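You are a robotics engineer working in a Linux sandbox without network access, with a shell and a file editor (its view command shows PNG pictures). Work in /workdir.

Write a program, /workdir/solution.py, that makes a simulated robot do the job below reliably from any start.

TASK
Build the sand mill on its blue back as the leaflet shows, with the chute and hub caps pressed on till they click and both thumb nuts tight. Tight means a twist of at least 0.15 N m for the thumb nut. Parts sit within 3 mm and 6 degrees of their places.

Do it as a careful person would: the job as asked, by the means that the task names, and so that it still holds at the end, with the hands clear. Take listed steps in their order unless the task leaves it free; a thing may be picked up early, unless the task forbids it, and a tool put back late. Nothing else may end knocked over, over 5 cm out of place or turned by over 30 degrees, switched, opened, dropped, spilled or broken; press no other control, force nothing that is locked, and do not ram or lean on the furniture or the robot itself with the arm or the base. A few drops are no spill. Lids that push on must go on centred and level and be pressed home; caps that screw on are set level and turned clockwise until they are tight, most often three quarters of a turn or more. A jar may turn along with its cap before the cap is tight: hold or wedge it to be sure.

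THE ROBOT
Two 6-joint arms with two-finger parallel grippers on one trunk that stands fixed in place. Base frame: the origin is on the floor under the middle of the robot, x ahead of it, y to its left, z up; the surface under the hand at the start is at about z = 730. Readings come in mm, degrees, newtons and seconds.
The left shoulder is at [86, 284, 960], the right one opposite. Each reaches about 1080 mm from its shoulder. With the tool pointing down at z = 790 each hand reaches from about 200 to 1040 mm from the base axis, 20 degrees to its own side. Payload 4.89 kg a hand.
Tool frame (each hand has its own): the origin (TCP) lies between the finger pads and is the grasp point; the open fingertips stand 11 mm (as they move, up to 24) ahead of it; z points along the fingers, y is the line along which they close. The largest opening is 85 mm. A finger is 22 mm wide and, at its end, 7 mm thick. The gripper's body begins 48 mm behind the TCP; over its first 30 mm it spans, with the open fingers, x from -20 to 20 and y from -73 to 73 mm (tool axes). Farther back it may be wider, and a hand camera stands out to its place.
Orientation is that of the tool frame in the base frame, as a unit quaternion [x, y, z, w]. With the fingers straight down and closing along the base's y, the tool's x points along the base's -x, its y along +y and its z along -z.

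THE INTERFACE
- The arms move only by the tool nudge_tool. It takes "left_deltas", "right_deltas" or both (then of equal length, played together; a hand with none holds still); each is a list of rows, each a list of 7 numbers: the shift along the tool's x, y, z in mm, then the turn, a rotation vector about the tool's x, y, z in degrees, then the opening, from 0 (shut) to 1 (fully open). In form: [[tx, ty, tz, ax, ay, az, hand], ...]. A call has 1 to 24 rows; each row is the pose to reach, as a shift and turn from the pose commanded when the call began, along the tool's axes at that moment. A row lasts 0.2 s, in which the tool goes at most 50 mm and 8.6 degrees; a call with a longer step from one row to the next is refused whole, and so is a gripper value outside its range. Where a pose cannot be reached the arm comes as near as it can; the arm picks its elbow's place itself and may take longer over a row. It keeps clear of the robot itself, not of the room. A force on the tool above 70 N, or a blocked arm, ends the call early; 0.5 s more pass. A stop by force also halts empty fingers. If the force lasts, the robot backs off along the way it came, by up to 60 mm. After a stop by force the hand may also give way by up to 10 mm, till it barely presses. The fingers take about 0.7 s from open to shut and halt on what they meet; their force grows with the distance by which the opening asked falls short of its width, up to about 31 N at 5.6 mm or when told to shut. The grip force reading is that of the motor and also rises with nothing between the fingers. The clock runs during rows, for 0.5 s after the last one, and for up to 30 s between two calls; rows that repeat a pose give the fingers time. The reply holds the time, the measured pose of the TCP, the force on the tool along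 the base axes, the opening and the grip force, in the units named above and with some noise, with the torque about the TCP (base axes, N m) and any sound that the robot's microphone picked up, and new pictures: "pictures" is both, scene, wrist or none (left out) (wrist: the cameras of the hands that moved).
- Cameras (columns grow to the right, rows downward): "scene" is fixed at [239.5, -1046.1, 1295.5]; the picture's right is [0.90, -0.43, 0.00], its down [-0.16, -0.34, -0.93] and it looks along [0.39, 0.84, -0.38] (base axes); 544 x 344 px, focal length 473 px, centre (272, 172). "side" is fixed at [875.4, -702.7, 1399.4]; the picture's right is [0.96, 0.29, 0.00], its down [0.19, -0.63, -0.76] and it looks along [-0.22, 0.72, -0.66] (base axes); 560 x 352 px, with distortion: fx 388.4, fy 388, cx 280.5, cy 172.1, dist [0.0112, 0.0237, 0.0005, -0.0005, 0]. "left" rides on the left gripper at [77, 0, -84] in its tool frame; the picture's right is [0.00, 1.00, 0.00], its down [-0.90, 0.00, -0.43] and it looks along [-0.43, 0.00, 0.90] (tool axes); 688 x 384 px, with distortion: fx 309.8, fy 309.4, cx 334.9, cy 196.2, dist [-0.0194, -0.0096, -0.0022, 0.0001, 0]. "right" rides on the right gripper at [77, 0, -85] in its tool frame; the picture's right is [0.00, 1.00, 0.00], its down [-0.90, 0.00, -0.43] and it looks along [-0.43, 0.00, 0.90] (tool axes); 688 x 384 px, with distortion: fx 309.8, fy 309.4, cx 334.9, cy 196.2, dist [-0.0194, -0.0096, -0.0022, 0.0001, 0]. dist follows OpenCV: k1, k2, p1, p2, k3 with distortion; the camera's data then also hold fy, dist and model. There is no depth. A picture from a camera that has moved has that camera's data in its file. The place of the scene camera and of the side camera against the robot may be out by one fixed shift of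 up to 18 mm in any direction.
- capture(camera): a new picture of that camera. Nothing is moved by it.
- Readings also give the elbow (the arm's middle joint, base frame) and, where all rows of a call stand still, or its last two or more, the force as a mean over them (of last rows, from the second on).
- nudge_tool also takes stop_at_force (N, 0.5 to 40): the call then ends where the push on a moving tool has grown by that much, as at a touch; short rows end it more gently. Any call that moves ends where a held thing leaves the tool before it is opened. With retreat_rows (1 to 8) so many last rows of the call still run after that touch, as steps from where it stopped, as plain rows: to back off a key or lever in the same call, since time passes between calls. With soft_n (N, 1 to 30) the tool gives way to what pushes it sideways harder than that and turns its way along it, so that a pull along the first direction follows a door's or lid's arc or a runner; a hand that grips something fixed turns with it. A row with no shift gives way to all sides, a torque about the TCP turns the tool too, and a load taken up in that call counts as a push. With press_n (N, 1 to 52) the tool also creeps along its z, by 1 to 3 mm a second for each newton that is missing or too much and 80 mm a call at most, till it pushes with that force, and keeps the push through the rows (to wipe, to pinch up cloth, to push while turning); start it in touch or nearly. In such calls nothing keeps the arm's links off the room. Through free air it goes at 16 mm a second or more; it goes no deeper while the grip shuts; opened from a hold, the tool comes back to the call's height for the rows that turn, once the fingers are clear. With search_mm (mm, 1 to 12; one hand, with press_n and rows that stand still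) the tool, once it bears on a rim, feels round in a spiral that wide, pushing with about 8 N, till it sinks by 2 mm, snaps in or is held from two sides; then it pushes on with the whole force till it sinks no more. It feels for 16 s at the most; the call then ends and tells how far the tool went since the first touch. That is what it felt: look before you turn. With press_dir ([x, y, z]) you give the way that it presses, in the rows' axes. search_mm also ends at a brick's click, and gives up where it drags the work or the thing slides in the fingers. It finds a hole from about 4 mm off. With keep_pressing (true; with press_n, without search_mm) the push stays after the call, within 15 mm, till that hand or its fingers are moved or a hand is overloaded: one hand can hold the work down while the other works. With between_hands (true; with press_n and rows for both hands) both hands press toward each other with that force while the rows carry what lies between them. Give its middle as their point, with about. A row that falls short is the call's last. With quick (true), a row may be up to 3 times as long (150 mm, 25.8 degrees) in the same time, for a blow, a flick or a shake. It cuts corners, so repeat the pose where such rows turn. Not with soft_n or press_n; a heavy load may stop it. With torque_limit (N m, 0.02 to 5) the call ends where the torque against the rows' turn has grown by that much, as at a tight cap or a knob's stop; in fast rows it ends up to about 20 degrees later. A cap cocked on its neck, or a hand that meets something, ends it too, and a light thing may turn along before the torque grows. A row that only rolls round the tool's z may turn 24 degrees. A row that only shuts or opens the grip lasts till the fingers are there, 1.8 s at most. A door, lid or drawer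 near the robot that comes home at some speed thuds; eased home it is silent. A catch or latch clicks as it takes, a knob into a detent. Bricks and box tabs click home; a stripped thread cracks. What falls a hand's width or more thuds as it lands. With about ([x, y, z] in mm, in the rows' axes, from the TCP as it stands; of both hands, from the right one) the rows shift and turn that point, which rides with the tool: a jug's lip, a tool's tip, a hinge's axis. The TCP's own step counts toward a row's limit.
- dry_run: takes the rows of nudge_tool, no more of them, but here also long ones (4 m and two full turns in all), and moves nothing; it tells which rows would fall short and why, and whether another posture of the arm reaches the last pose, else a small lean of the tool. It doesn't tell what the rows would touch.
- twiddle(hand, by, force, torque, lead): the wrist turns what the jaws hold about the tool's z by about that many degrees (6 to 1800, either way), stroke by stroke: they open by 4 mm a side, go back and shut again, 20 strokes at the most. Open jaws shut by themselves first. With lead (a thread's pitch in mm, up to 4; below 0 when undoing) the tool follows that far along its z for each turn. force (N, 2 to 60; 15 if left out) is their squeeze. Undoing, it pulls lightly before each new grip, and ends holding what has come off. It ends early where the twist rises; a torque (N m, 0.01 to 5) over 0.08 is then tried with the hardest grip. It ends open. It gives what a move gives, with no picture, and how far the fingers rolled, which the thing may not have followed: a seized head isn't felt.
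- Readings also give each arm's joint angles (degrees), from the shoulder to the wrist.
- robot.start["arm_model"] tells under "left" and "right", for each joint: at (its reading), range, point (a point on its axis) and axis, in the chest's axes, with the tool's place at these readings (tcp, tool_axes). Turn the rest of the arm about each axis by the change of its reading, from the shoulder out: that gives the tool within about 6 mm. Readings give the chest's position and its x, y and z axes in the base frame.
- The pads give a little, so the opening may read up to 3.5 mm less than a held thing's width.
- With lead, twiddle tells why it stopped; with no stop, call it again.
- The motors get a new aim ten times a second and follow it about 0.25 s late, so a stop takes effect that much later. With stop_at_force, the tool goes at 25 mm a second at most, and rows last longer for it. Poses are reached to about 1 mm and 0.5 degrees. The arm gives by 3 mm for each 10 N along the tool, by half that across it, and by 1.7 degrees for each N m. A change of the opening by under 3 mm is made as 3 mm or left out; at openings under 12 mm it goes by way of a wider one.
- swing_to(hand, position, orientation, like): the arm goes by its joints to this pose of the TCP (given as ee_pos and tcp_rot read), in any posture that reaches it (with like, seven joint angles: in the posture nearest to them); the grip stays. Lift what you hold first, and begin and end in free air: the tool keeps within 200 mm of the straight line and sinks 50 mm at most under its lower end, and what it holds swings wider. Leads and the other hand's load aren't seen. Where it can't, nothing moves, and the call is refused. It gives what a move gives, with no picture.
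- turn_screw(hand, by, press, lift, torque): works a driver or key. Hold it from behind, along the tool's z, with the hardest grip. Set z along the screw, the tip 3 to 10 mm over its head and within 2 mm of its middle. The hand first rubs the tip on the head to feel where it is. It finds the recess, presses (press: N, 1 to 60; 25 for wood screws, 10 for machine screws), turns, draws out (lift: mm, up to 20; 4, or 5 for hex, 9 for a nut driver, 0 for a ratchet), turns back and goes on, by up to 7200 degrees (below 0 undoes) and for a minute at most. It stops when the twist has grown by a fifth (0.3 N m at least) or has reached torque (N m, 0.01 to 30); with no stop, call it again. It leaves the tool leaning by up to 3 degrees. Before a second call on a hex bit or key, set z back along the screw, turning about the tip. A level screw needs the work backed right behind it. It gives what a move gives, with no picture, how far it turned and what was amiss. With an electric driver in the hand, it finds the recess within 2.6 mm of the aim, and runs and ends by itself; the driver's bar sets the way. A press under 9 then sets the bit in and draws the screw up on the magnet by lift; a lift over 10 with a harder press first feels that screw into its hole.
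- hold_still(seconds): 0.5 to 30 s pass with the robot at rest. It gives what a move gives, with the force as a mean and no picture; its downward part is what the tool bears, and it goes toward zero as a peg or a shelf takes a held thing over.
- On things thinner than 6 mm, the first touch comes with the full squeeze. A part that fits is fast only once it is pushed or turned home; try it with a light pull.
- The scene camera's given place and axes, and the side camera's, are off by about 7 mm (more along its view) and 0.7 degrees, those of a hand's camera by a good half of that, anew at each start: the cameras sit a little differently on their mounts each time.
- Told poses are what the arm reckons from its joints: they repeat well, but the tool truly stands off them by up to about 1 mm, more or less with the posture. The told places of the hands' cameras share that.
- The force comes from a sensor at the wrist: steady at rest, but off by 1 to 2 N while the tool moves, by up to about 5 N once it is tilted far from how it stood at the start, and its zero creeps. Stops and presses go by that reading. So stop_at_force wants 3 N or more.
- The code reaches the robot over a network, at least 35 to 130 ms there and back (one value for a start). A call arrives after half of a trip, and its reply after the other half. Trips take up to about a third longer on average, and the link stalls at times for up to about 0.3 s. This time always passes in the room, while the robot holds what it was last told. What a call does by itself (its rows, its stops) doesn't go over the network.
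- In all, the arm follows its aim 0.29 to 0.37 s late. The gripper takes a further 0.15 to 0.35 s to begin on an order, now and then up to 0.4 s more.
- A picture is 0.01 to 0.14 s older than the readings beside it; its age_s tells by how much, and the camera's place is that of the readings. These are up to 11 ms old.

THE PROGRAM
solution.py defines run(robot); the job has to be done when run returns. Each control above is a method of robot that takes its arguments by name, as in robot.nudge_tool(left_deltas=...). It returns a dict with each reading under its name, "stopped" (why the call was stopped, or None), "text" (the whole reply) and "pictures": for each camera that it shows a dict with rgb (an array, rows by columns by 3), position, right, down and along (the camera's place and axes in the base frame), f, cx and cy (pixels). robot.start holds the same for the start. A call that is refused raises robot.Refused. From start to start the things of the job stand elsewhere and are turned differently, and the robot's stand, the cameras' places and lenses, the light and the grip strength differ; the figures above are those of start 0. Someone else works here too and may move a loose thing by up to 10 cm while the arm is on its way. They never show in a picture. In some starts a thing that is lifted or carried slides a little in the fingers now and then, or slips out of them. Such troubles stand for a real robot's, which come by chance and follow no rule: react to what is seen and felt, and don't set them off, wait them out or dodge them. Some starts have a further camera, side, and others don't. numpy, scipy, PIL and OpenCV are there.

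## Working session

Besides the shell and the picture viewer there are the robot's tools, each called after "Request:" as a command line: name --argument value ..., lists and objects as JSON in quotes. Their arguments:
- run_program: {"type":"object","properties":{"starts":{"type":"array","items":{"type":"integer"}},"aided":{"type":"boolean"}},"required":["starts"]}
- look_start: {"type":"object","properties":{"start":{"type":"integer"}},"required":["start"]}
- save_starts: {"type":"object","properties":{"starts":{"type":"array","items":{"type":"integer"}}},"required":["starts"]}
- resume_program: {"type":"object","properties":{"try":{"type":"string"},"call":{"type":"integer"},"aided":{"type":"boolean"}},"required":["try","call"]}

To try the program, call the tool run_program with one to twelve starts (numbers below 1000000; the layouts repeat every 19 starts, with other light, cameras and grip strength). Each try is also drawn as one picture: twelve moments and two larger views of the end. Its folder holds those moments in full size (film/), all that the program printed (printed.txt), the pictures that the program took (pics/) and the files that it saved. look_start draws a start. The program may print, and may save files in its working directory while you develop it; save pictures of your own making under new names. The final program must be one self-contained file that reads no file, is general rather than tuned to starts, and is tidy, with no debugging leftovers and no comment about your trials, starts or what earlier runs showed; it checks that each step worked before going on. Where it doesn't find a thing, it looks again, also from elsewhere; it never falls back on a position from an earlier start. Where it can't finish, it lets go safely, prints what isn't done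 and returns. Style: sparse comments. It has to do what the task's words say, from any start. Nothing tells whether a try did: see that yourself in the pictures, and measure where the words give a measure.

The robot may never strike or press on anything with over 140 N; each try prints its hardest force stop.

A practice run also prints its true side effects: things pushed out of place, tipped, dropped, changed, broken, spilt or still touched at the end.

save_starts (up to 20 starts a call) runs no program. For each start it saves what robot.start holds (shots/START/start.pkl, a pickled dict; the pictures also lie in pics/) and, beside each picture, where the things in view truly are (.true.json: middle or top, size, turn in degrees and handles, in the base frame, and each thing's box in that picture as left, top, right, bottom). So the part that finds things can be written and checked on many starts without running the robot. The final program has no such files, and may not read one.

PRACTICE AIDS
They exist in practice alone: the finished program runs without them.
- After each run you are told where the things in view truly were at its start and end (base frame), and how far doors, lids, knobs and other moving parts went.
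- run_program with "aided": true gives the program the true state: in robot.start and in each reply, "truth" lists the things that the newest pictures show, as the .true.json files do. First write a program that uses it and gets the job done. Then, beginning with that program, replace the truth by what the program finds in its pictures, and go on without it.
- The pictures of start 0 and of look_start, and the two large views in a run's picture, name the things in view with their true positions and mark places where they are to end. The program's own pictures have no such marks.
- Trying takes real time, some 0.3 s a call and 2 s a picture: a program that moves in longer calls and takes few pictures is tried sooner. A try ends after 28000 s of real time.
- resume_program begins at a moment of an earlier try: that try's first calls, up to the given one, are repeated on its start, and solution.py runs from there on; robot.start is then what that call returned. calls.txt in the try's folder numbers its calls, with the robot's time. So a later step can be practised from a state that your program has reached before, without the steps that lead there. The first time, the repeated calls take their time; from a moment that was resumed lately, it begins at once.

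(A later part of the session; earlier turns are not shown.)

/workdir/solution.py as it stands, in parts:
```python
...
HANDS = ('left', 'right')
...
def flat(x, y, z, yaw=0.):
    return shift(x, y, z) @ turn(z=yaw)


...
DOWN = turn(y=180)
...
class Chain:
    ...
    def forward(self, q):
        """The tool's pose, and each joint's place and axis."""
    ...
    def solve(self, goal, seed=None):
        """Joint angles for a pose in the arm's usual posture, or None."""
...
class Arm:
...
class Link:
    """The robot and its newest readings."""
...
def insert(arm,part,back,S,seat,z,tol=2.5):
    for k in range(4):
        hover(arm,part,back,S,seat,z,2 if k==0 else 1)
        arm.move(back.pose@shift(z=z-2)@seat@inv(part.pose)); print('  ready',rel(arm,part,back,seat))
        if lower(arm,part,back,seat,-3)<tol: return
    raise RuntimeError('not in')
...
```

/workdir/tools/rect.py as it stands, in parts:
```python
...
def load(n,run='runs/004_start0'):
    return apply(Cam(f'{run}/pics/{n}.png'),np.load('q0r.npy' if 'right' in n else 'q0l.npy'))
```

```bash
cd /workdir && cat tab.txt | head -120; ls runs; ls shots shots/0 shots/0/pics; ls v | head -100
```

```text
START 0 [654.1, 395.2, 1038.0] [725.6, -300.9, 973.9] ['scene', 'right', 'left', 'side'] (384, 688, 3) 309.8 [-0.0, -0.0, 960.1]
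    cross bar [748.0, -209.0, 748.0] [67.0, 218.0, 12.0] -88.0 2 [741.0, 755.0] {}
    green paddle wheel [770.0, 302.0, 749.0] [52.0, 52.0, 30.0] -159.0 0 [734.0, 764.0] {}
    hub cap [689.0, 257.0, 740.0] [22.0, 22.0, 12.0] -56.0 0 [734.0, 746.0] {}
    hub cap [770.0, 368.0, 740.0] [22.0, 22.0, 12.0] 41.0 0 [734.0, 746.0] {}
    hub cap [789.0, 214.0, 740.0] [22.0, 22.0, 12.0] 76.0 0 [734.0, 746.0] {}
    mill foot [764.0, -327.0, 754.0] [112.0, 21.0, 41.0] -88.0 0 [734.0, 775.0] {}
    red paddle wheel [866.0, 279.0, 749.0] [52.0, 52.0, 30.0] 28.0 0 [734.0, 764.0] {}
    sand chute [702.0, -367.0, 751.0] [22.0, 33.0, 34.0] -88.0 0 [734.0, 768.0] {}
    sand hopper [980.0, -258.0, 750.0] [76.0, 50.0, 41.0] -105.0 0 [730.0, 771.0] {}
    sand mill back [760.0, 83.0, 762.0] [120.0, 240.0, 64.0] -91.0 0 [730.0, 794.0] {}
    steel axle [677.0, 289.0, 760.0] [6.0, 6.0, 52.0] -90.0 0 [734.0, 786.0] {}
    steel axle [677.0, 339.0, 760.0] [6.0, 6.0, 52.0] -90.0 0 [734.0, 786.0] {}
    steel axle [677.0, 389.0, 760.0] [6.0, 6.0, 52.0] -90.0 0 [734.0, 786.0] {}
    thumb nut [657.0, -358.0, 741.0] [26.0, 25.0, 15.0] -88.0 0 [734.0, 749.0] {}
    thumb nut [699.0, -279.0, 741.0] [26.0, 25.0, 15.0] -121.0 0 [734.0, 749.0] {}
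    yellow paddle wheel [850.0, 390.0, 749.0] [52.0, 52.0, 30.0] -73.0 0 [734.0, 764.0] {}
START 1 [545.0, 274.1, 1031.6] [548.0, -116.7, 1021.9] ['scene', 'right', 'left', 'side'] (384, 688, 3) 309.8 [-0.1, 0.0, 960.1]
    cross bar [761.0, -145.0, 748.0] [67.0, 218.0, 12.0] -73.0 2 [741.0, 755.0] {}
    green paddle wheel [841.0, 365.0, 749.0] [52.0, 52.0, 30.0] -179.0 0 [734.0, 764.0] {}
    hub cap [717.0, 291.0, 740.0] [22.0, 22.0, 12.0] 81.0 0 [734.0, 746.0] {}
    hub cap [766.0, 439.0, 740.0] [22.0, 22.0, 12.0] 136.0 0 [734.0, 746.0] {}
    hub cap [775.0, 262.0, 740.0] [22.0, 22.0, 12.0] -161.0 0 [734.0, 746.0] {}
    mill foot [807.0, -255.0, 754.0] [112.0, 21.0, 41.0] -73.0 0 [734.0, 775.0] {}
    red paddle wheel [843.0, 291.0, 749.0] [52.0, 52.0, 30.0] -90.0 0 [734.0, 764.0] {}
    sand chute [757.0, -310.0, 751.0] [22.0, 33.0, 34.0] -73.0 0 [734.0, 768.0] {}
    sand hopper [883.0, -204.0, 754.0] [76.0, 50.0, 41.0] 113.0 0 [734.0, 775.0] {}
    sand mill back [732.0, 129.0, 762.0] [120.0, 240.0, 64.0] 73.0 0 [730.0, 794.0] {}
    steel axle [673.0, 341.0, 760.0] [6.0, 6.0, 52.0] -90.0 0 [734.0, 786.0] {}
    steel axle [673.0, 391.0, 760.0] [6.0, 6.0, 52.0] -90.0 0 [734.0, 786.0] {}
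    steel axle [673.0, 441.0, 760.0] [6.0, 6.0, 52.0] -90.0 0 [734.0, 786.0] {}
    thumb nut [711.0, -313.0, 741.0] [26.0, 25.0, 15.0] -73.0 0 [734.0, 749.0] {}
    thumb nut [756.0, -224.0, 741.0] [26.0, 25.0, 15.0] 9.0 0 [734.0, 749.0] {}
    yellow paddle wheel [846.0, 441.0, 749.0] [52.0, 52.0, 30.0] -73.0 0 [734.0, 764.0] {}
START 2 [609.6, 254.4, 1032.8] [640.5, -288.6, 992.0] ['scene', 'right', 'left', 'side'] (384, 688, 3) 309.8 [-0.0, -0.0, 960.0]
    cross bar [810.0, -195.0, 748.0] [67.0, 218.0, 12.0] -95.0 2 [741.0, 755.0] {}
    green paddle wheel [758.0, 366.0, 749.0] [52.0, 52.0, 30.0] 168.0 0 [734.0, 764.0] {}
    hub cap [683.0, 236.0, 740.0] [22.0, 22.0, 12.0] -86.0 0 [734.0, 746.0] {}
    hub cap [706.0, 277.0, 740.0] [22.0, 22.0, 12.0] -139.0 0 [734.0, 746.0] {}
    hub cap [720.0, 436.0, 740.0] [22.0, 22.0, 12.0] -113.0 0 [734.0, 746.0] {}
    mill foot [810.0, -314.0, 754.0] [112.0, 21.0, 41.0] -95.0 0 [734.0, 775.0] {}
    red paddle wheel [847.0, 258.0, 749.0] [52.0, 52.0, 30.0] -86.0 0 [734.0, 764.0] {}
    sand chute [744.0, -345.0, 751.0] [22.0, 33.0, 34.0] -95.0 0 [734.0, 768.0] {}
    sand hopper [880.0, -324.0, 754.0] [76.0, 50.0, 41.0] -95.0 0 [734.0, 775.0] {}
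    sand mill back [741.0, 20.0, 762.0] [120.0, 240.0, 64.0] 40.0 0 [730.0, 794.0] {}
    steel axle [666.0, 395.0, 760.0] [6.0, 6.0, 52.0] -86.0 0 [734.0, 786.0] {}
    steel axle [669.0, 345.0, 760.0] [6.0, 6.0, 52.0] -86.0 0 [734.0, 786.0] {}
    steel axle [673.0, 295.0, 760.0] [6.0, 6.0, 52.0] -86.0 0 [734.0, 786.0] {}
    thumb nut [700.0, -330.0, 741.0] [26.0, 25.0, 15.0] -95.0 0 [734.0, 749.0] {}
    thumb nut [755.0, -279.0, 741.0] [26.0, 25.0, 15.0] -128.0 0 [734.0, 749.0] {}
    yellow paddle wheel [860.0, 425.0, 749.0] [52.0, 52.0, 30.0] 69.0 0 [734.0, 764.0] {}
START 3 [204.3, 791.3, 1049.6] [467.9, 76.1, 1007.0] ['scene', 'right', 'left', 'side'] (384, 688, 3) 309.8 [0.0, -0.0, 960.1]
    cross bar [762.0, 333.0, 748.0] [67.0, 218.0, 12.0] -39.0 2 [741.0, 755.0] {}
    green paddle wheel [456.0, 752.0, 749.0] [52.0, 52.0, 30.0] -87.0 0 [734.0, 764.0] {}
    hub cap [397.0, 714.0, 740.0] [22.0, 22.0, 12.0] 58.0 0 [734.0, 746.0] {}
    hub cap [402.0, 554.0, 740.0] [22.0, 22.0, 12.0] 81.0 0 [734.0, 746.0] {}
    hub cap [492.0, 651.0, 740.0] [22.0, 22.0, 12.0] 179.0 0 [734.0, 746.0] {}
    mill foot [861.0, 267.0, 754.0] [112.0, 21.0, 41.0] -39.0 0 [734.0, 775.0] {}
    red paddle wheel [517.0, 691.0, 749.0] [52.0, 52.0, 30.0] -43.0 0 [734.0, 764.0] {}
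    sand chute [850.0, 194.0, 751.0] [22.0, 33.0, 34.0] -39.0 0 [734.0, 768.0] {}
    sand hopper [902.0, 334.0, 754.0] [76.0, 50.0, 41.0] -22.0 0 [734.0, 775.0] {}
    sand mill back [592.0, 550.0, 762.0] [120.0, 240.0, 64.0] 148.0 0 [730.0, 794.0] {}
    steel axle [270.0, 682.0, 760.0] [6.0, 6.0, 52.0] -45.0 0 [734.0, 786.0] {}
    steel axle [305.0, 646.0, 760.0] [6.0, 6.0, 52.0] -45.0 0 [734.0, 786.0] {}
    steel axle [341.0, 611.0, 760.0] [6.0, 6.0, 52.0] -45.0 0 [734.0, 786.0] {}
    thumb nut [615.0, 359.0, 737.0] [26.0, 25.0, 15.0] 114.0 0 [730.0, 745.0] {}
    thumb nut [813.0, 166.0, 741.0] [26.0, 25.0, 15.0] -39.0 0 [734.0, 749.0] {}
    yellow paddle wheel [382.0, 829.0, 749.0] [52.0, 52.0, 30.0] 83.0 0 [734.0, 764.0] {}
START 4 [553.3, 302.6, 977.2] [638.1, -184.1, 972.1] ['scene', 'right', 'left', 'side'] (384, 688, 3) 309.8 [-0.1, -0.1, 959.9]
    cross bar [799.0, -153.0, 748.0] [67.0, 218.0, 12.0] -89.0 2 [741.0, 755.0] {}
    green paddle wheel [861.0, 339.0, 749.0] [52.0, 52.0, 30.0] -90.0 0 [734.0, 764.0] {}
    hopper tray [800.0, -225.0, 737.0] [260.0, 280.0, 14.0] -89.0 0 [730.0, 744.0] {}
    hub cap [739.0, 309.0, 740.0] [22.0, 22.0, 12.0] -69.0 0 [734.0, 746.0] {}
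    hub cap [783.0, 220.0, 736.0] [22.0, 22.0, 12.0] 68.0 0 [730.0, 742.0] {}
    hub cap [881.0, 508.0, 736.0] [22.0, 22.0, 12.0] 56.0 0 [730.0, 742.0] {}
    mill foot [812.0, -271.0, 754.0] [112.0, 21.0, 41.0] -89.0 0 [734.0, 775.0] {}
    red paddle wheel [985.0, 422.0, 745.0] [52.0, 52.0, 30.0] 80.0 0 [730.0, 760.0] {}
    sand chute [748.0, -309.0, 751.0] [22.0, 33.0, 34.0] -89.0 0 [734.0, 768.0] {}
    sand hopper [882.0, -274.0, 754.0] [76.0, 50.0, 41.0] -89.0 0 [734.0, 775.0] {}
    sand mill back [823.0, 50.0, 762.0] [120.0, 240.0, 64.0] 69.0 0 [730.0, 794.0] {}
    steel axle [723.0, 341.0, 760.0] [6.0, 6.0, 52.0] -90.0 0 [734.0, 786.0] {}
    steel axle [723.0, 391.0, 760.0] [6.0, 6.0, 52.0] -90.0 0 [734.0, 786.0] {}
    thumb nut [703.0, -299.0, 741.0] [26.0, 25.0, 15.0] -89.0 0 [734.0, 749.0] {}
    thumb nut [767.0, -218.0, 741.0] [26.0, 25.0, 15.0] 89.0 0 [734.0, 749.0] {}
    yellow paddle wheel [896.0, 441.0, 749.0] [52.0, 52.0, 30.0] -73.0 0 [734.0, 764.0] {}
START 5 [286.1, 536.6, 987.9] [661.4, -310.2, 1051.8] ['scene', 'right', 'left', 'side'] (384, 688, 3) 309.8 [-0.1, -0.1, 960.1]
    cross bar [764.0, -205.0, 748.0] [67.0, 218.0, 12.0] -94.0 2 [741.0, 755.0] {}
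    green paddle wheel [756.0, 330.0, 749.0] [52.0, 52.0, 30.0] -171.0 0 [734.0, 764.0] {}
    hub cap [699.0, 242.0, 740.0] [22.0, 22.0, 12.0] -126.0 0 [734.0, 746.0] {}
    hub cap [760.0, 212.0, 740.0] [22.0, 22.0, 12.0] -57.0 0 [734.0, 746.0] {}
    hub cap [789.0, 412.0, 740.0] [22.0, 22.0, 12.0] -146.0 0 [734.0, 746.0] {}
    mill foot [766.0, -324.0, 754.0] [112.0, 21.0, 41.0] -94.0 0 [734.0, 775.0] {}
    red paddle wheel [874.0, 221.0, 749.0] [52.0, 52.0, 30.0] -62.0 0 [734.0, 764.0] {}
    sand chute [700.0, -357.0, 751.0] [22.0, 33.0, 34.0] -94.0 0 [734.0, 768.0] {}
    sand hopper [834.0, -314.0, 754.0] [76.0, 50.0, 41.0] 12.0 0 [734.0, 775.0] {}
    sand mill back [787.0, 55.0, 762.0] [120.0, 240.0, 64.0] 120.0 0 [730.0, 794.0] {}
    steel axle [668.0, 291.0, 760.0] [6.0, 6.0, 52.0] -90.0 0 [734.0, 786.0] {}
    steel axle [668.0, 341.0, 760.0] [6.0, 6.0, 52.0] -90.0 0 [734.0, 786.0] {}
    steel axle [668.0, 391.0, 760.0] [6.0, 6.0, 52.0] -90.0 0 [734.0, 786.0] {}
    thumb nut [656.0, -343.0, 741.0] [26.0, 25.0, 15.0] -94.0 0 [734.0, 749.0] {}
    thumb nut [671.0, -262.0, 741.0] [26.0, 25.0, 15.0] -173.0 0 [734.0, 749.0] {}
    yellow paddle wheel [859.0, 326.0, 749.0] [52.0, 52.0, 30.0] 146.0 0 [734.0, 764.0] {}
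START 6 [517.8, 311.9, 1044.8] [657.9, -236.4, 988.4] ['scene', 'right', 'left', 'side'] (384, 688, 3) 309.8 [-0.0, 0.1, 959.9]
    cross bar [751.0, -143.0, 748.0] [67.0, 218.0, 12.0] -85.0 2 [741.0, 755.0] {}
    green paddle wheel [830.0, 384.0, 749.0] [52.0, 52.0, 30.0] -15.0 0 [734.0, 764.0] {}
    hub cap [649.0, 472.0, 740.0] [22.0, 22.0, 12.0] -157.0 0 [734.0, 746.0] {}
    hub cap [727.0, 332.0, 740.0] [22.0, 22.0, 12.0] 44.0 0 [734.0, 746.0] {}
    hub cap [774.0, 258.0, 740.0] [22.0, 22.0, 12.0] -123.0 0 [734.0, 746.0] {}
    mill foot [771.0, -260.0, 754.0] [112.0, 21.0, 41.0] -85.0 0 [734.0, 775.0] {}
    red paddle wheel [1003.0, 478.0, 745.0] [52.0, 52.0, 30.0] -88.0 0 [730.0, 760.0] {}
    sand chute [711.0, -302.0, 751.0] [22.0, 33.0, 34.0] -85.0 0 [734.0, 768.0] {}
    sand hopper [842.0, -259.0, 754.0] [76.0, 50.0, 41.0] -85.0 0 [734.0, 775.0] {}
    sand mill back [769.0, 95.0, 762.0] [120.0, 240.0, 64.0] 109.0 0 [730.0, 794.0] {}
    steel axle [673.0, 341.0, 760.0] [6.0, 6.0, 52.0] -90.0 0 [734.0, 786.0] {}
    steel axle [673.0, 391.0, 760.0] [6.0, 6.0, 52.0] -90.0 0 [734.0, 786.0] {}
    steel axle [673.0, 441.0, 760.0] [6.0, 6.0, 52.0] -90.0 0 [734.0, 786.0] {}
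    thumb nut [665.0, -295.0, 741.0] [26.0, 25.0, 15.0] -85.0 0 [734.0, 749.0] {}
    thumb nut [674.0, -220.0, 741.0] [26.0, 25.0, 15.0] 81.0 0 [734.0, 749.0] {}
    yellow paddle wheel [854.0, 466.0, 749.0] [52.0, 52.0, 30.0] 133.0 0 [734.0, 764.0] {}
START 7 [361.4, 661.2, 991.7] [553.0, -91.8, 1019.5] ['scene', 'right', 'left', 'side'] (384, 688, 3) 309.8 [0.0, 0.1, 959.8]
002_start1
003_start0
004_start0
005_start0
006_start0
007_start1
008_start2
009_start2
010_start2
011_start2
012_start2
shots:
0
1
10
11
12
13
14
15
16
17
18
2
3
4
5
6
7
8
9

shots/0:
pics
start.pkl

shots/0/pics:
000_left.json
000_left.png
000_left.true.json
000_right.json
000_right.png
000_right.true.json
000_scene.json
000_scene.png
000_scene.true.json
000_side.json
000_side.png
000_side.true.json
a.png
b.png
fit_012_right.png
fit_014_right.png
fit_015_right.png
fit_016_right.png
fit_018_right.png
fit_019_right.png
fit_021_right.png
fit_024_right.png
fit_025_right.png
fit_027_right.png
fit_028_right.png
fit_030_right.png
fit_031_right.png
fit_032_right.png
fit_034_right.png
fit_035_right.png
fit_037_right.png
fit_038_right.png
fit_040_right.png
fit_041_right.png
fit_044_right.png
fit_045_right.png
fit_047_right.png
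fit_048_right.png
fit_049_right.png
fit_052_left.png
fit_054_left.png
fit_055_left.png
fit_056_left.png
fit_058_left.png
fit_059_left.png
fit_061_left.png
fit_900003_right.png
fit_900005_right.png
fit_900006_right.png
fit_900007_right.png
fit_900009_right.png
fit_900010_right.png
fit_900011_right.png
fit_900013_right.png
fit_900015_right.png
fit_900064_left.png
fit_900065_left.png
fit_900067_left.png
fit_900068_left.png
fit_900070_left.png
fit_900071_left.png
s.png
```

View /workdir/start0/pics/000_scene.png

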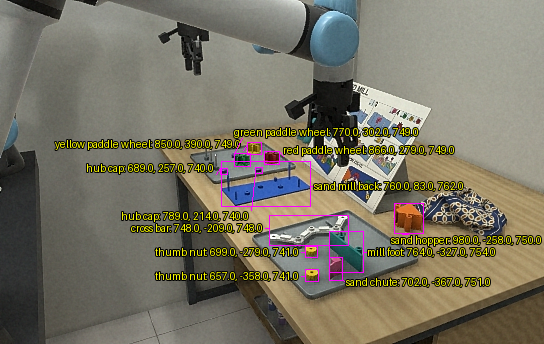

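View /workdir/start0/pics/000_right.png

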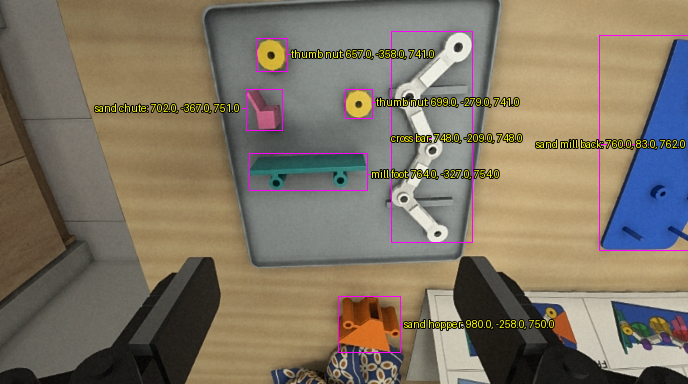

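```bash
cd /workdir && cat tools/sheet.py; python3 - <<'E'
import re
txt=open('tab.txt').read().split('START ')[1:]
for t in txt[7:]:
    L=t.split('\n'); print(L[0][:70])
    out=[]
    for l in L[1:]:
        m=re.match(r'\s+(.*?) \[(.*?)\] \[(.*?)\] (\S+) (\S+) \[(.*?)\]',l)
        if m:
            c=[int(float(x)) for x in m.group(2).split(',')]; z=int(float(m.group(6).split(',')[0]))
            out.append(f"{m.group(1).replace('paddle wheel','').replace('sand ','').replace('mill ','').replace('steel ','').replace('thumb ','').replace('hub ','').strip()}({c[0]},{c[1]},{int(float(m.group(4)))}{'T' if z==730 else ''})")
    print('   ',' '.join(out))
E
python3 tools/sheet.py v/s_left.png 4 0.6 $(for s in 0 1 2 3 4 5 6 7 8 9 10 11 12 13 14 15 16 17 18; do echo shots/$s/pics/000_left.png; done); python3 tools/sheet.py v/s_right.png 4 0.6 $(for s in 0 1 2 3 4 5 6 7 8 9 10 11 12 13 14 15 16 17 18; do echo shots/$s/pics/000_right.png; done)
```

```text
import sys,cv2,numpy as np
out=sys.argv[1]; cols=int(sys.argv[2]); sc=float(sys.argv[3]); fs=sys.argv[4:]
ims=[cv2.imread(f) for f in fs]
h=max(i.shape[0] for i in ims); w=max(i.shape[1] for i in ims)
rows=(len(ims)+cols-1)//cols
S=np.zeros((rows*h,cols*w,3),np.uint8)
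for k,i in enumerate(ims):
    S[(k//cols)*h:(k//cols)*h+i.shape[0],(k%cols)*w:(k%cols)*w+i.shape[1]]=i
    cv2.putText(S,fs[k][-32:],((k%cols)*w+3,(k//cols)*h+14),0,0.45,(0,0,255),1)
if sc!=1: S=cv2.resize(S,None,fx=sc,fy=sc,interpolation=cv2.INTER_CUBIC if sc>1 else cv2.INTER_AREA)
cv2.imwrite(out,S)
7 [361.4, 661.2, 991.7] [553.0, -91.8, 1019.5] ['scene', 'right', 'lef
    cross bar(864,-103,-92) green(908,416,-56) cap(782,249,99T) cap(830,390,119) cap(888,339,-90) foot(871,-222,-92) red(1057,454,-116T) chute(806,-257,-92) hopper(949,-258,82) back(907,136,101T) axle(773,391,-90) axle(773,441,-90) axle(773,491,-90) nut(761,-244,-92) nut(820,19,10T) yellow(900,506,99)
8 [516.4, 382.6, 1050.0] [548.8, -116.2, 1039.6] ['scene', 'right', 'l
    cross bar(868,-92,-90) green(840,405,-146) cap(822,313,-76) cap(843,486,-90) cap(912,352,86) foot(878,-210,-90) red(970,321,87) chute(815,-248,-90) hopper(949,-214,-90) back(900,147,111T) axle(773,391,-90) axle(773,441,-90) axle(773,491,-90) nut(770,-236,-90) nut(770,-176,-90) yellow(946,491,-73)
9 [596.3, 248.4, 1019.2] [596.8, -230.6, 1006.3] ['scene', 'right', 'l
    cross bar(735,-157,-87) green(768,369,-108) cap(659,482,-21) cap(682,194,-20T) cap(777,208,-122T) foot(752,-275,-87) red(859,287,93) chute(690,-315,-87) hopper(830,-280,-43) back(749,53,66T) axle(673,341,-90) axle(673,391,-90) axle(673,441,-90) nut(645,-306,-87) nut(704,-232,82) yellow(863,373,128)
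10 [538.2, 155.6, 1027.0] [592.5, -280.4, 1045.6] ['scene', 'right', '
    cross bar(769,-245,-89) green(751,273,173) cap(690,153,17) cap(749,160,110) cap(849,265,176) foot(781,-364,-89) red(825,176,147) chute(718,-402,-89) hopper(854,-334,-99) back(825,-21,-16T) axle(673,241,-90) axle(673,291,-90) axle(673,341,-90) nut(673,-391,-89) nut(689,-323,-33) yellow(846,341,-73)
11 [681.7, 297.2, 1053.4] [692.4, -404.3, 1062.1] ['scene', 'right', '
    cross bar(768,-242,-90) green(724,260,113) cap(710,150,3) cap(751,153,-168) cap(890,254,15) foot(778,-360,-90) red(826,231,48) chute(715,-397,-90) hopper(948,-342,-84T) back(744,-26,-133T) axle(673,241,-90) axle(673,291,-90) axle(673,341,-90) nut(670,-386,-90) nut(670,-326,-90) yellow(773,366,164)
12 [684.2, 373.0, 1036.5] [524.8, -197.3, 1024.1] ['scene', 'right', '
    cross bar(878,-137,86) green(848,368,-42) cap(778,201,-118T) cap(838,464,37) cap(874,252,35) foot(871,-257,-88) red(943,291,-90) chute(808,-296,-88) hopper(941,-258,-88) back(919,71,69T) axle(773,341,-90) axle(773,391,-90) axle(773,441,-90) nut(763,-287,-88) nut(817,-219,-22) yellow(928,427,-1)
13 [695.6, 301.4, 986.6] [667.1, -356.9, 980.2] ['scene', 'right', 'le
    cross bar(868,-241,-90) green(864,262,22) cap(796,186,-97) cap(809,374,164) cap(894,145,78) foot(878,-360,-90) red(959,198,-88) chute(815,-397,-90) hopper(924,-481,-169T) back(950,-38,-7T) axle(789,243,-94) axle(793,293,-94) axle(796,343,-94) nut(770,-386,-90) nut(770,-326,-90) yellow(955,289,160)
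14 [600.3, 216.0, 1042.9] [526.1, -193.1, 992.5] ['scene', 'right', 'l
    cross bar(820,-242,-92) green(929,317,2) cap(755,374,-73) cap(794,198,-3) cap(843,145,-145) foot(826,-361,-92) red(919,184,-91) chute(761,-396,-92) hopper(908,-399,23) back(806,-37,109T) axle(749,236,-91) axle(750,286,-91) axle(750,336,-91) nut(717,-383,-92) nut(719,-323,-92) yellow(855,347,108)
15 [641.6, 235.3, 1072.3] [606.5, -217.5, 1040.2] ['scene', 'right', '
    cross bar(787,-258,-101) green(761,247,101) cap(672,155,54) cap(708,317,-1) cap(753,186,-90) foot(773,-376,-101) red(973,252,172T) chute(703,-400,-101) hopper(842,-394,-101) back(819,-17,-139T) axle(673,241,-90) axle(673,291,-90) axle(673,341,-90) nut(662,-380,-101) nut(719,-311,20) yellow(846,341,-73)
16 [596.4, 275.7, 1054.3] [661.4, -225.5, 1036.0] ['scene', 'right', '
    cross bar(817,-146,-81) green(891,360,-25) cap(741,185,83T) cap(754,391,-50) cap(897,215,97T) foot(845,-261,-81) red(1038,486,32T) chute(787,-308,-81) hopper(930,-270,-55) back(833,56,-111T) axle(723,341,-90) axle(723,391,-90) axle(723,441,-90) nut(742,-304,-81) nut(775,-223,27) yellow(896,441,-73)
17 [540.3, 271.2, 1015.8] [654.7, -162.6, 983.8] ['scene', 'right', 'l
    cross bar(864,-103,-88) green(857,467,-53) cap(813,389,-1) cap(821,311,-173) cap(823,241,22T) foot(878,-221,-88) red(943,341,-90) chute(815,-260,-88) hopper(955,-197,6) back(862,86,84T) axle(773,391,-90) axle(773,441,-90) axle(773,491,-90) nut(770,-251,-88) nut(813,-176,39) yellow(972,503,-133)
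18 [596.7, 322.5, 1052.1] [555.3, -250.6, 1018.7] ['scene', 'right', '
    cross bar(818,-192,-90) green(816,316,33) cap(725,430,-36) cap(748,261,-60) cap(766,212,58) foot(828,-310,-90) red(941,244,-13) chute(765,-347,-90) hopper(899,-314,-90) back(799,45,-58T) axle(730,392,-88) axle(732,342,-88) axle(734,292,-88) nut(720,-336,-90) nut(720,-276,-90) yellow(895,385,-106)
```

View /workdir/v/s_left.png

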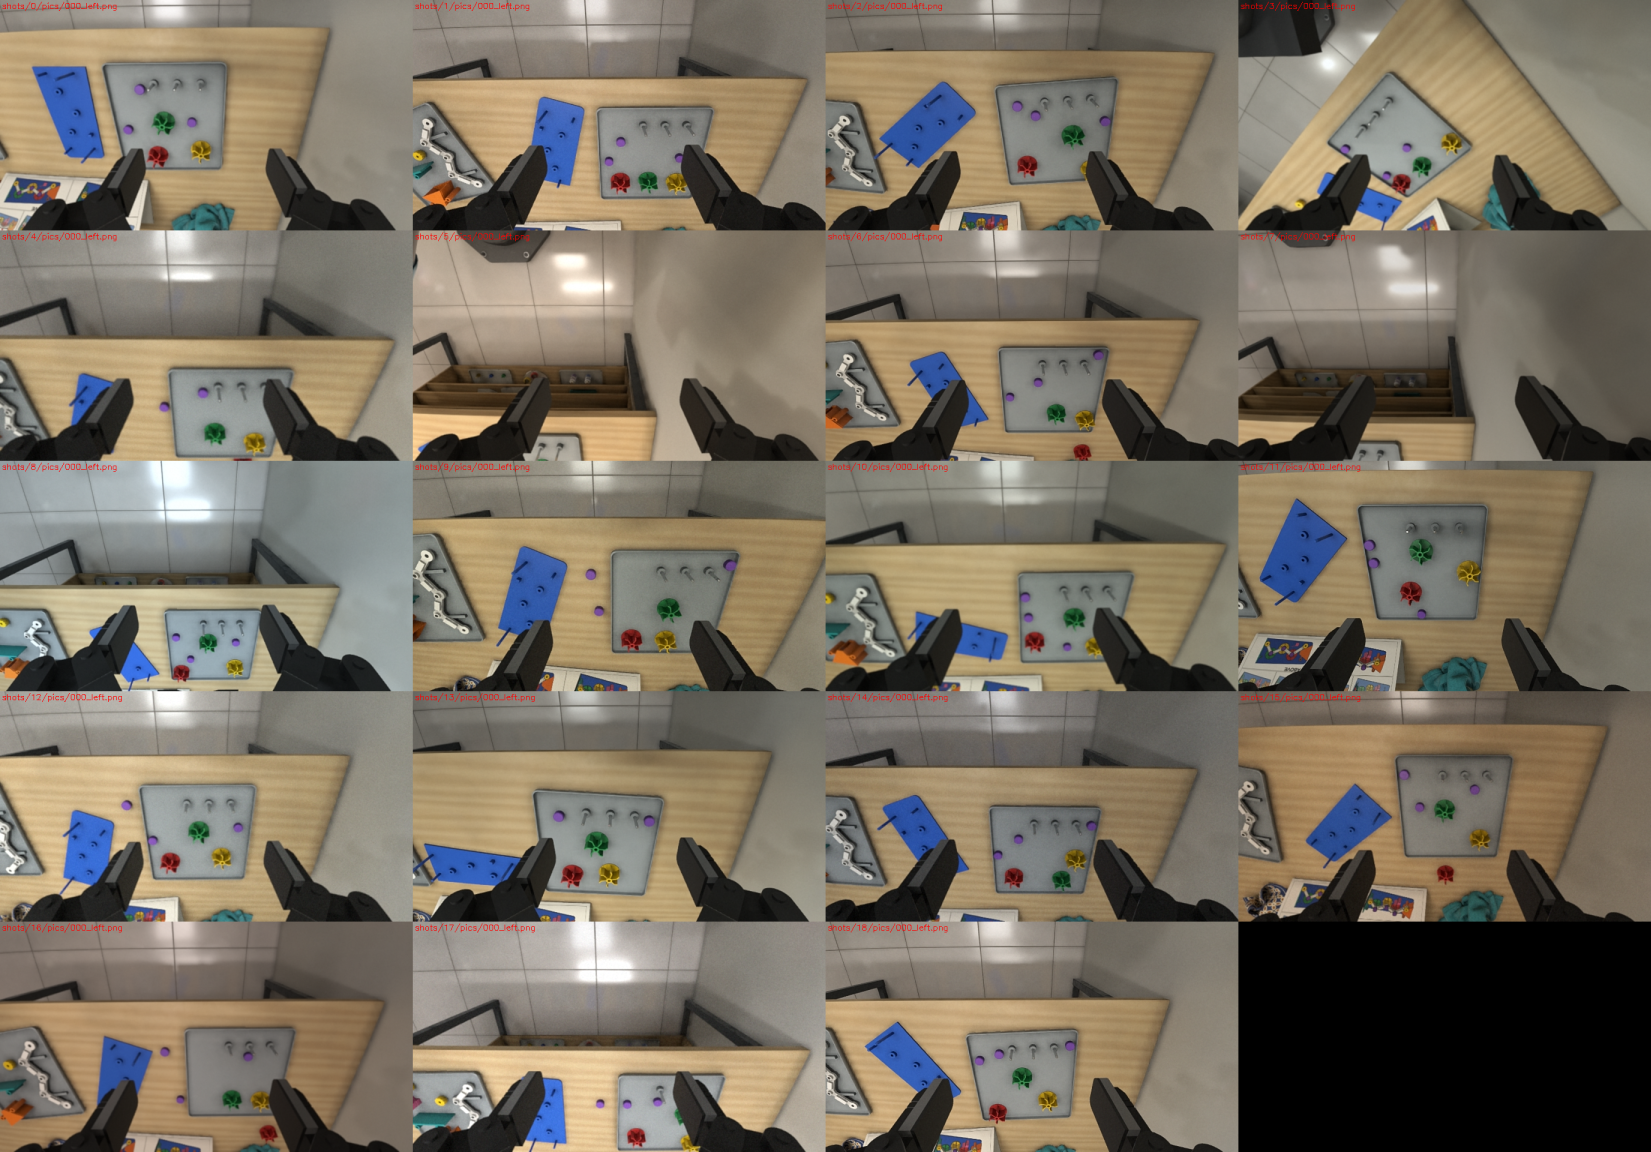

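View /workdir/v/s_right.png

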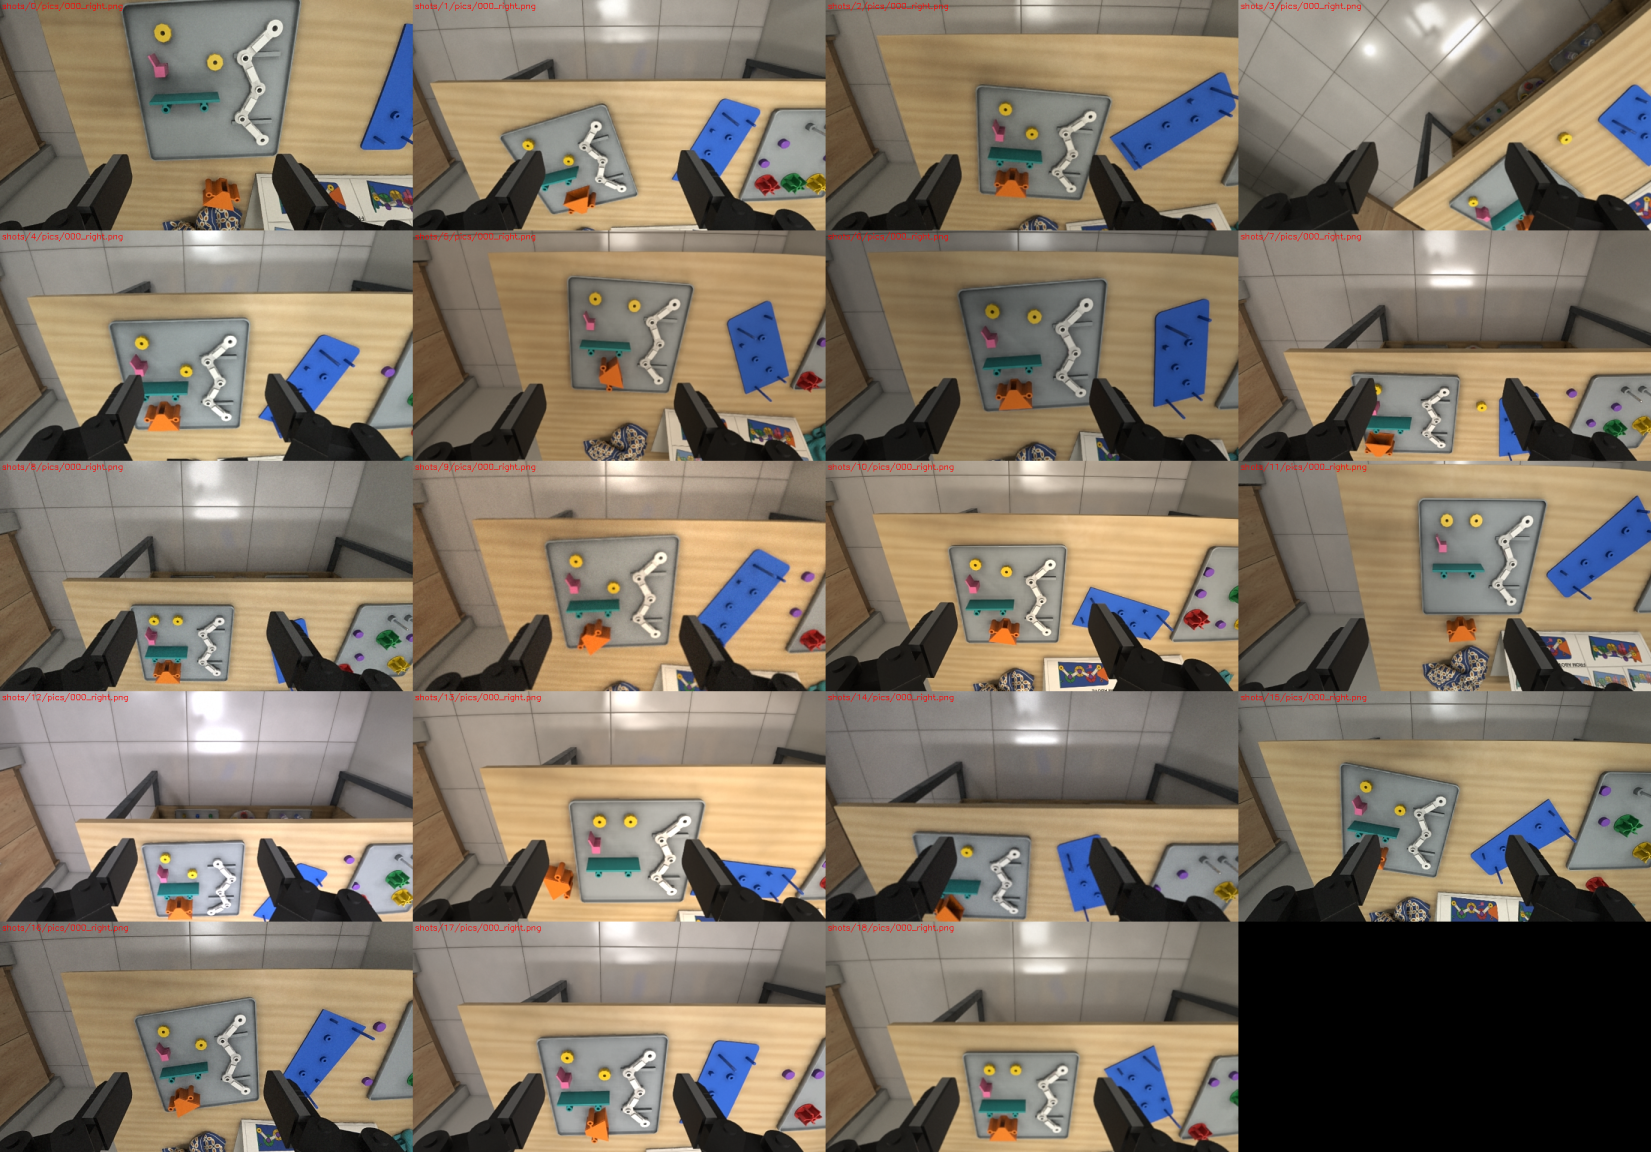

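```bash
cd /workdir && python3 tools/sheet.py v/s_scene.png 4 0.75 $(for s in 0 1 2 3 4 5 6 7 8 9 10 11 12 13 14 15 16 17 18; do echo shots/$s/pics/000_scene.png; done); ls shots/*/pics/000_side.png | wc -l; cat shots/3/pics/000_scene.json; cat shots/5/pics/000_left.json;  cat runs/008_start2/calls.txt | head -20; ls runs/008_start2 | head -30
```

```text
19
{"position": [1060.5, -612.1, 1206.5], "right": [0.9065, 0.4223, 0.0], "down": [0.1282, -0.2751, -0.9528], "along": [-0.4023, 0.8637, -0.3035], "f": 472.6, "cx": 272.0, "cy": 172.0, "age_s": 0.041}{"position": [208.5, 536.3, 1073.3], "right": [-0.0004, 1.0, -0.002], "down": [0.9037, 0.0012, 0.4282], "along": [0.4282, -0.0016, -0.9037], "f": 309.8, "cx": 334.9, "cy": 196.2, "fy": 309.4, "dist": [-0.0194, -0.0096, -0.0022, 0.0001, 0], "model": "radial", "age_s": 0.039}1 1.2 s nudge_tool
2 3.0 s nudge_tool
3 5.7 s nudge_tool
4 7.3 s nudge_tool
5 10.7 s nudge_tool
6 14.6 s nudge_tool
7 18.4 s nudge_tool
8 20.5 s nudge_tool
9 25.3 s nudge_tool
10 28.4 s nudge_tool
11 30.1 s nudge_tool
12 33.3 s nudge_tool
13 37.2 s nudge_tool
14 41.0 s nudge_tool
15 44.8 s nudge_tool
16 46.4 s nudge_tool
17 48.2 s nudge_tool
18 50.2 s nudge_tool
19 55.2 s nudge_tool
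20 57.3 s nudge_tool
calls.txt
ck_axles.pkl
ck_bar.pkl
ck_chute.pkl
ck_foot.pkl
ck_wheels.pkl
f01_dragged.jpg
f02_look.jpg
f03_hover.jpg
f04_hover.jpg
f05_after.jpg
f06_look.jpg
f07_hover.jpg
f08_hover.jpg
f09_after.jpg
f10_look.jpg
f11_hover.jpg
f12_hover.jpg
f13_after.jpg
f14_look.jpg
f15_hover.jpg
f16_hover.jpg
f17_after.jpg
f18_look.jpg
f19_hover.jpg
f20_hover.jpg
f21_after.jpg
f22_look.jpg
f23_hover.jpg
f24_hover.jpg
```

View /workdir/v/s_scene.png

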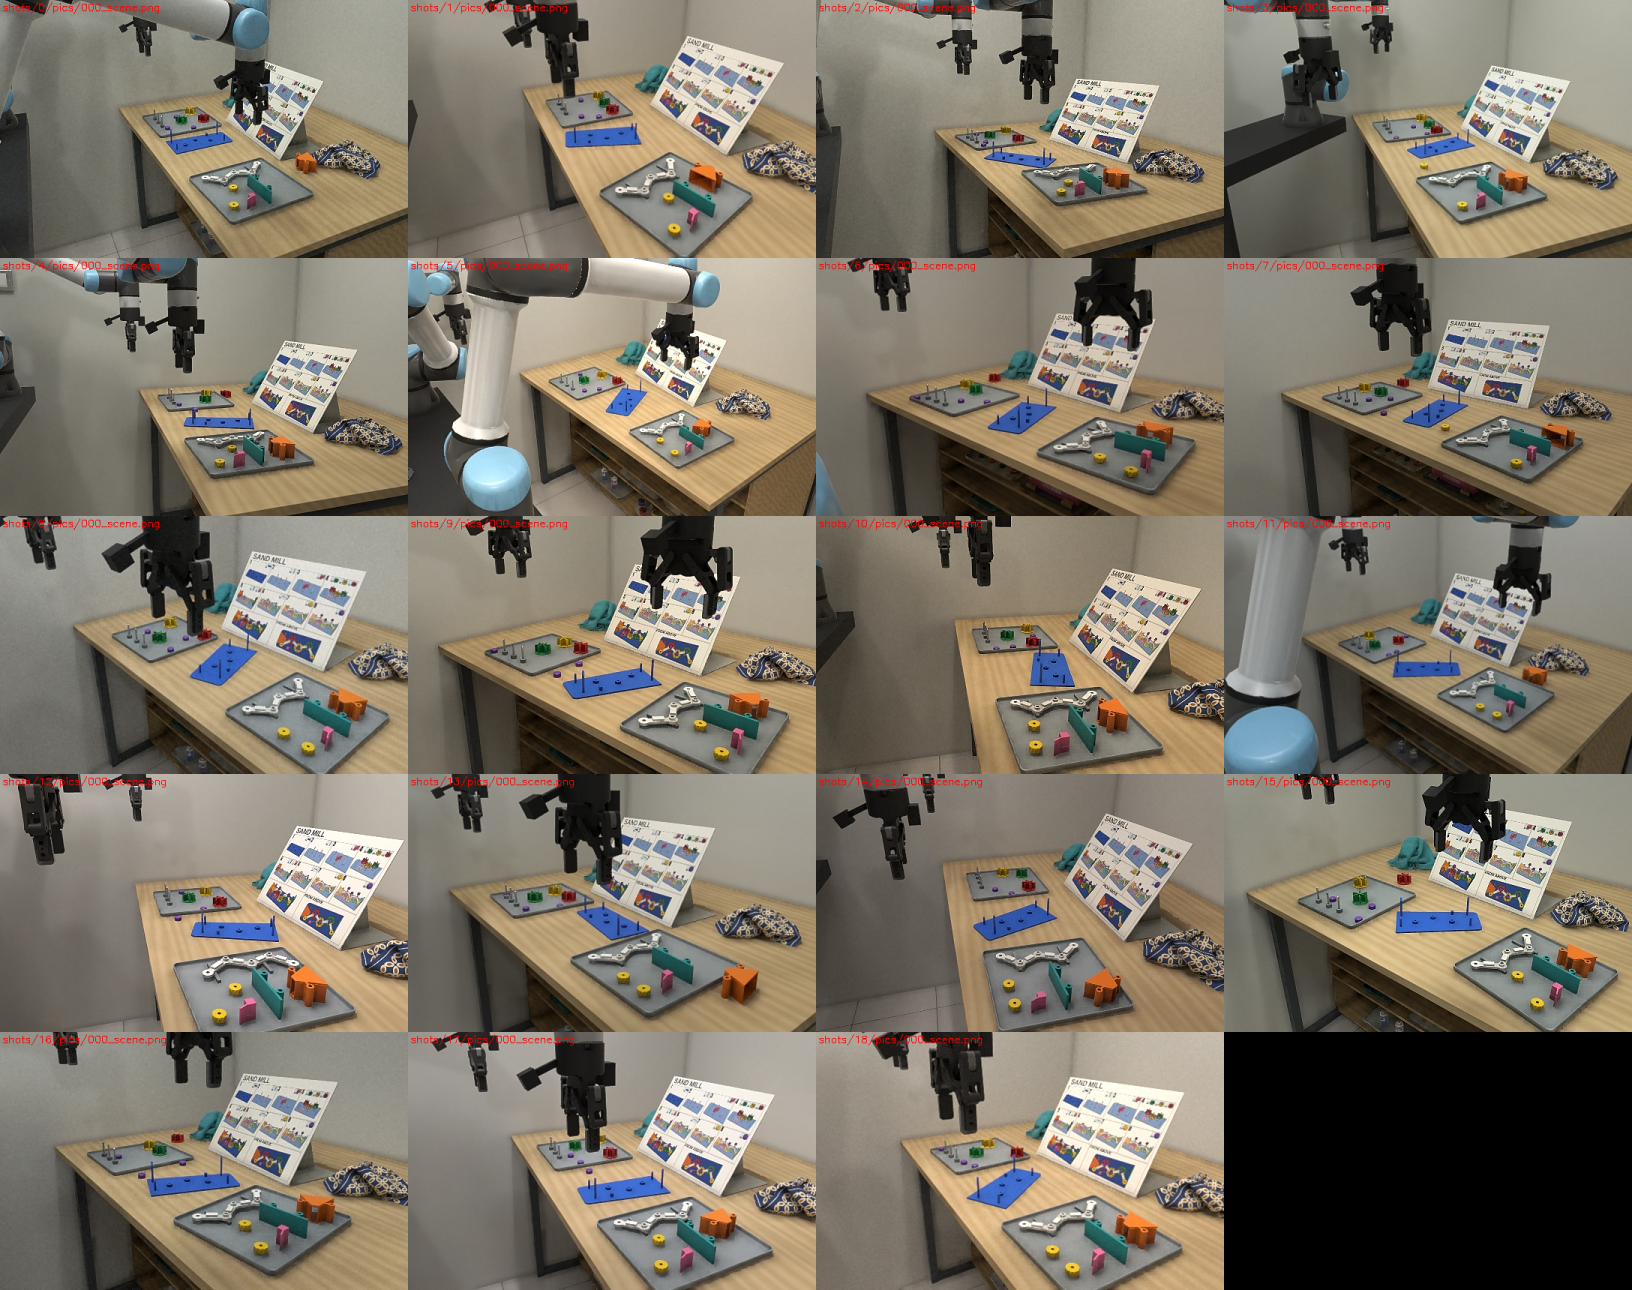

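```bash
cd /workdir && cat > /tmp/a.py <<'E'
import sys,pickle; sys.path.insert(0,'/workdir')
from solution import *
np.set_printoptions(suppress=True,linewidth=220,precision=0)
class R: start=pickle.load(open('shots/0/start.pkl','rb'))
link=Link(R); A=[Arm(link,h) for h in HANDS]
for a,p in ((A[0],(561,504,900)),(A[0],(700,50,800)),(A[1],(700,-400,800)),(A[1],(700,50,800))):
    q=a.chain.solve(flat(*p)@DOWN); T,P,X=a.chain.forward(q)
    print(a.hand,p,q); print(np.c_[P,X*100])
print(R.start['arm_model']['left'])
print(R.start.keys())
E
python3 /tmp/a.py; cat tools/explore1.py; grep -n "block" runs/00*/printed.txt | head
```

```text
left (561, 504, 900) [-25.  10. 117. 127.  90. -25.]
[[  60.  420.  960.    0.    0. -100.]
 [ 118.  295.  960.  -42.   91.    0.]
 [ 133.  446. 1378.  -42.   91.   -0.]
 [ 417.  577. 1142.   42.  -91.   -0.]
 [ 470.  462. 1142.   91.   42.    0.]
 [ 561.  504. 1042.   -0.   -0.  100.]]
left (700, 50, 800) [ 20.  45.  79. 124.  90.  20.]
[[  60.  420.  960.    0.    0. -100.]
 [  14.  290.  960.   34.   94.    0.]
 [ 341.  312. 1260.   34.   94.   -0.]
 [ 648.  203. 1042.  -34.  -94.    0.]
 [ 606.   84. 1042.   94.  -34.    0.]
 [ 700.   50.  942.   -0.    0.  100.]]
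right (700, -400, 800) [-10.  34.  99. 133.  90. -10.]
[[  60. -420.  960.    0.    0.  100.]
 [  85. -284.  960.   18.   98.    0.]
 [ 298. -456. 1310.   18.   98.   -0.]
 [ 579. -507. 1042.  -18.  -98.   -0.]
 [ 602. -382. 1042.  -98.   18.    0.]
 [ 700. -400.  942.    0.   -0. -100.]]
right (700, 50, 800) [ 27.  52.  65. 117.  90.  27.]
[[  60. -420.  960.    0.    0.  100.]
 [  -2. -297.  960.  -45.   89.    0.]
 [ 356. -264. 1222.  -45.   89.    0.]
 [ 667. -108. 1042.   45.  -89.   -0.]
 [ 610.    5. 1042.  -89.  -45.   -0.]
 [ 700.   50.  942.    0.    0. -100.]]
{'at': [-10.67, 13.37, 0.0, 90.44, 103.83, 90.0, -10.74], 'range': [[-170.0, 170.0], [-95.0, 112.0], [0.0, 0.0], [2.0, 164.0], [-66.0, 273.0], [-170.0, 170.0], [-175.0, 175.0]], 'point': [[60.0, 420.0, 0.0], [85.6, 284.4, 0.0], [85.6, 284.4, 0.0], [157.9, 431.3, 413.5], [532.0, 501.8, 319.9], [555.5, 377.0, 319.9], [653.8, 395.5, 220.0]], 'axis': [[0.0, 0.0, -1.0], [-0.1851, 0.9827, 0.0], [0.0, 0.0, 0.0], [-0.1851, 0.9827, 0.0], [0.1851, -0.9827, 0.0], [0.9827, 0.1851, 0.0004], [-0.0004, 0.0, 1.0]], 'slides': [False, False, False, False, False, False, False], 'tcp': [653.9, 395.5, 77.9], 'tool_axes': [[-1.0, 0.0013, -0.0004], [0.0013, 1.0, 0.0], [0.0004, 0.0, -1.0]]}
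dict_keys(['stopped', 'text', 'time', 'left_ee_pos', 'left_tcp_rot', 'left_contact_force', 'left_torque', 'left_gripper_width', 'left_grip_force', 'left_joint angles', 'left_elbow', 'right_ee_pos', 'right_tcp_rot', 'right_contact_force', 'right_torque', 'right_gripper_width', 'right_grip_force', 'right_joint angles', 'right_elbow', 'chest position', 'chest axes', 'pictures', 'arm_model'])
def run(robot):
    robot=Logged(robot)
    try: main(robot)
    finally: robot.save()
def main(robot):
    b=B(robot)
    def views(h,t,L):
        for d,yaw,pitch in L:
            p,R=b.view(h,t,d,yaw,pitch)
            r=b.go(h,p,R,hold=2,pictures='wrist')
    b.go('left',[500,600,1000])
    h='right'
    b.go(h,[650,-100,950])
    L=[(260,0,25),(180,0,25),(190,60,25),(190,-60,25),(190,-100,25),(190,100,25),(200,0,50),(200,60,5)]
    views(h,[760,83,734],L)
    b.go(h,[760,83,860],DOWN)
    for g in (.8,.6,.4,.2,.07,0,1):
        r=b.go(h,[760,83,860],DOWN,grip=g,hold=6,pictures='wrist'); print(g,r['right_gripper_width'],r['right_grip_force'])
    print(r['text'])
    for d in (.3,.3,.3,-.3,-.3,-.3,1,-1,5,-5):
        r=b.nudge(h,[[d,0,0,0,0,0,1]]); print(d,r['right_ee_pos'],r['right_tcp_rot'])
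    for d in (.3,.3,.3,-.3,-.3,-.3,1,-1,5,-5):
        r=b.nudge(h,[[0,d,0,0,0,0,1]]); print(d,r['right_ee_pos'],r['right_tcp_rot'])
    for d in (10,10,10,10,-10,-10,-10,-10):
        r=b.nudge(h,[[0,0,d,0,0,0,1]]); print(d,r['right_ee_pos'],r['right_tcp_rot'])
    for i in range(3):
        r=robot.capture(camera='right'); print(r['text']); print({k:v for k,v in r['pictures']['right'].items() if k!='rgb'})
    print(robot.dry_run(right_deltas=[[-50,0,0,0,0,0,1],[-250,0,0,0,0,0,1]]))
    b.go(h,[500,-600,1000],DOWN)
    h='left'
    b.go(h,[650,200,950])
    views(h,[760,83,734],L)
    b.go(h,[760,83,860],DOWN)
    for g in (.6,.2,0,1):
        r=b.go(h,[760,83,860],DOWN,grip=g,hold=6,pictures='wrist')
runs/004_start0/printed.txt:1:stopped stopped in row 7 (left hand): the arm was blocked; the commanded pose is now the measured one
runs/005_start0/printed.txt:1:stopped stopped in row 6 (left hand): the arm was blocked; the commanded pose is now the measured one
```

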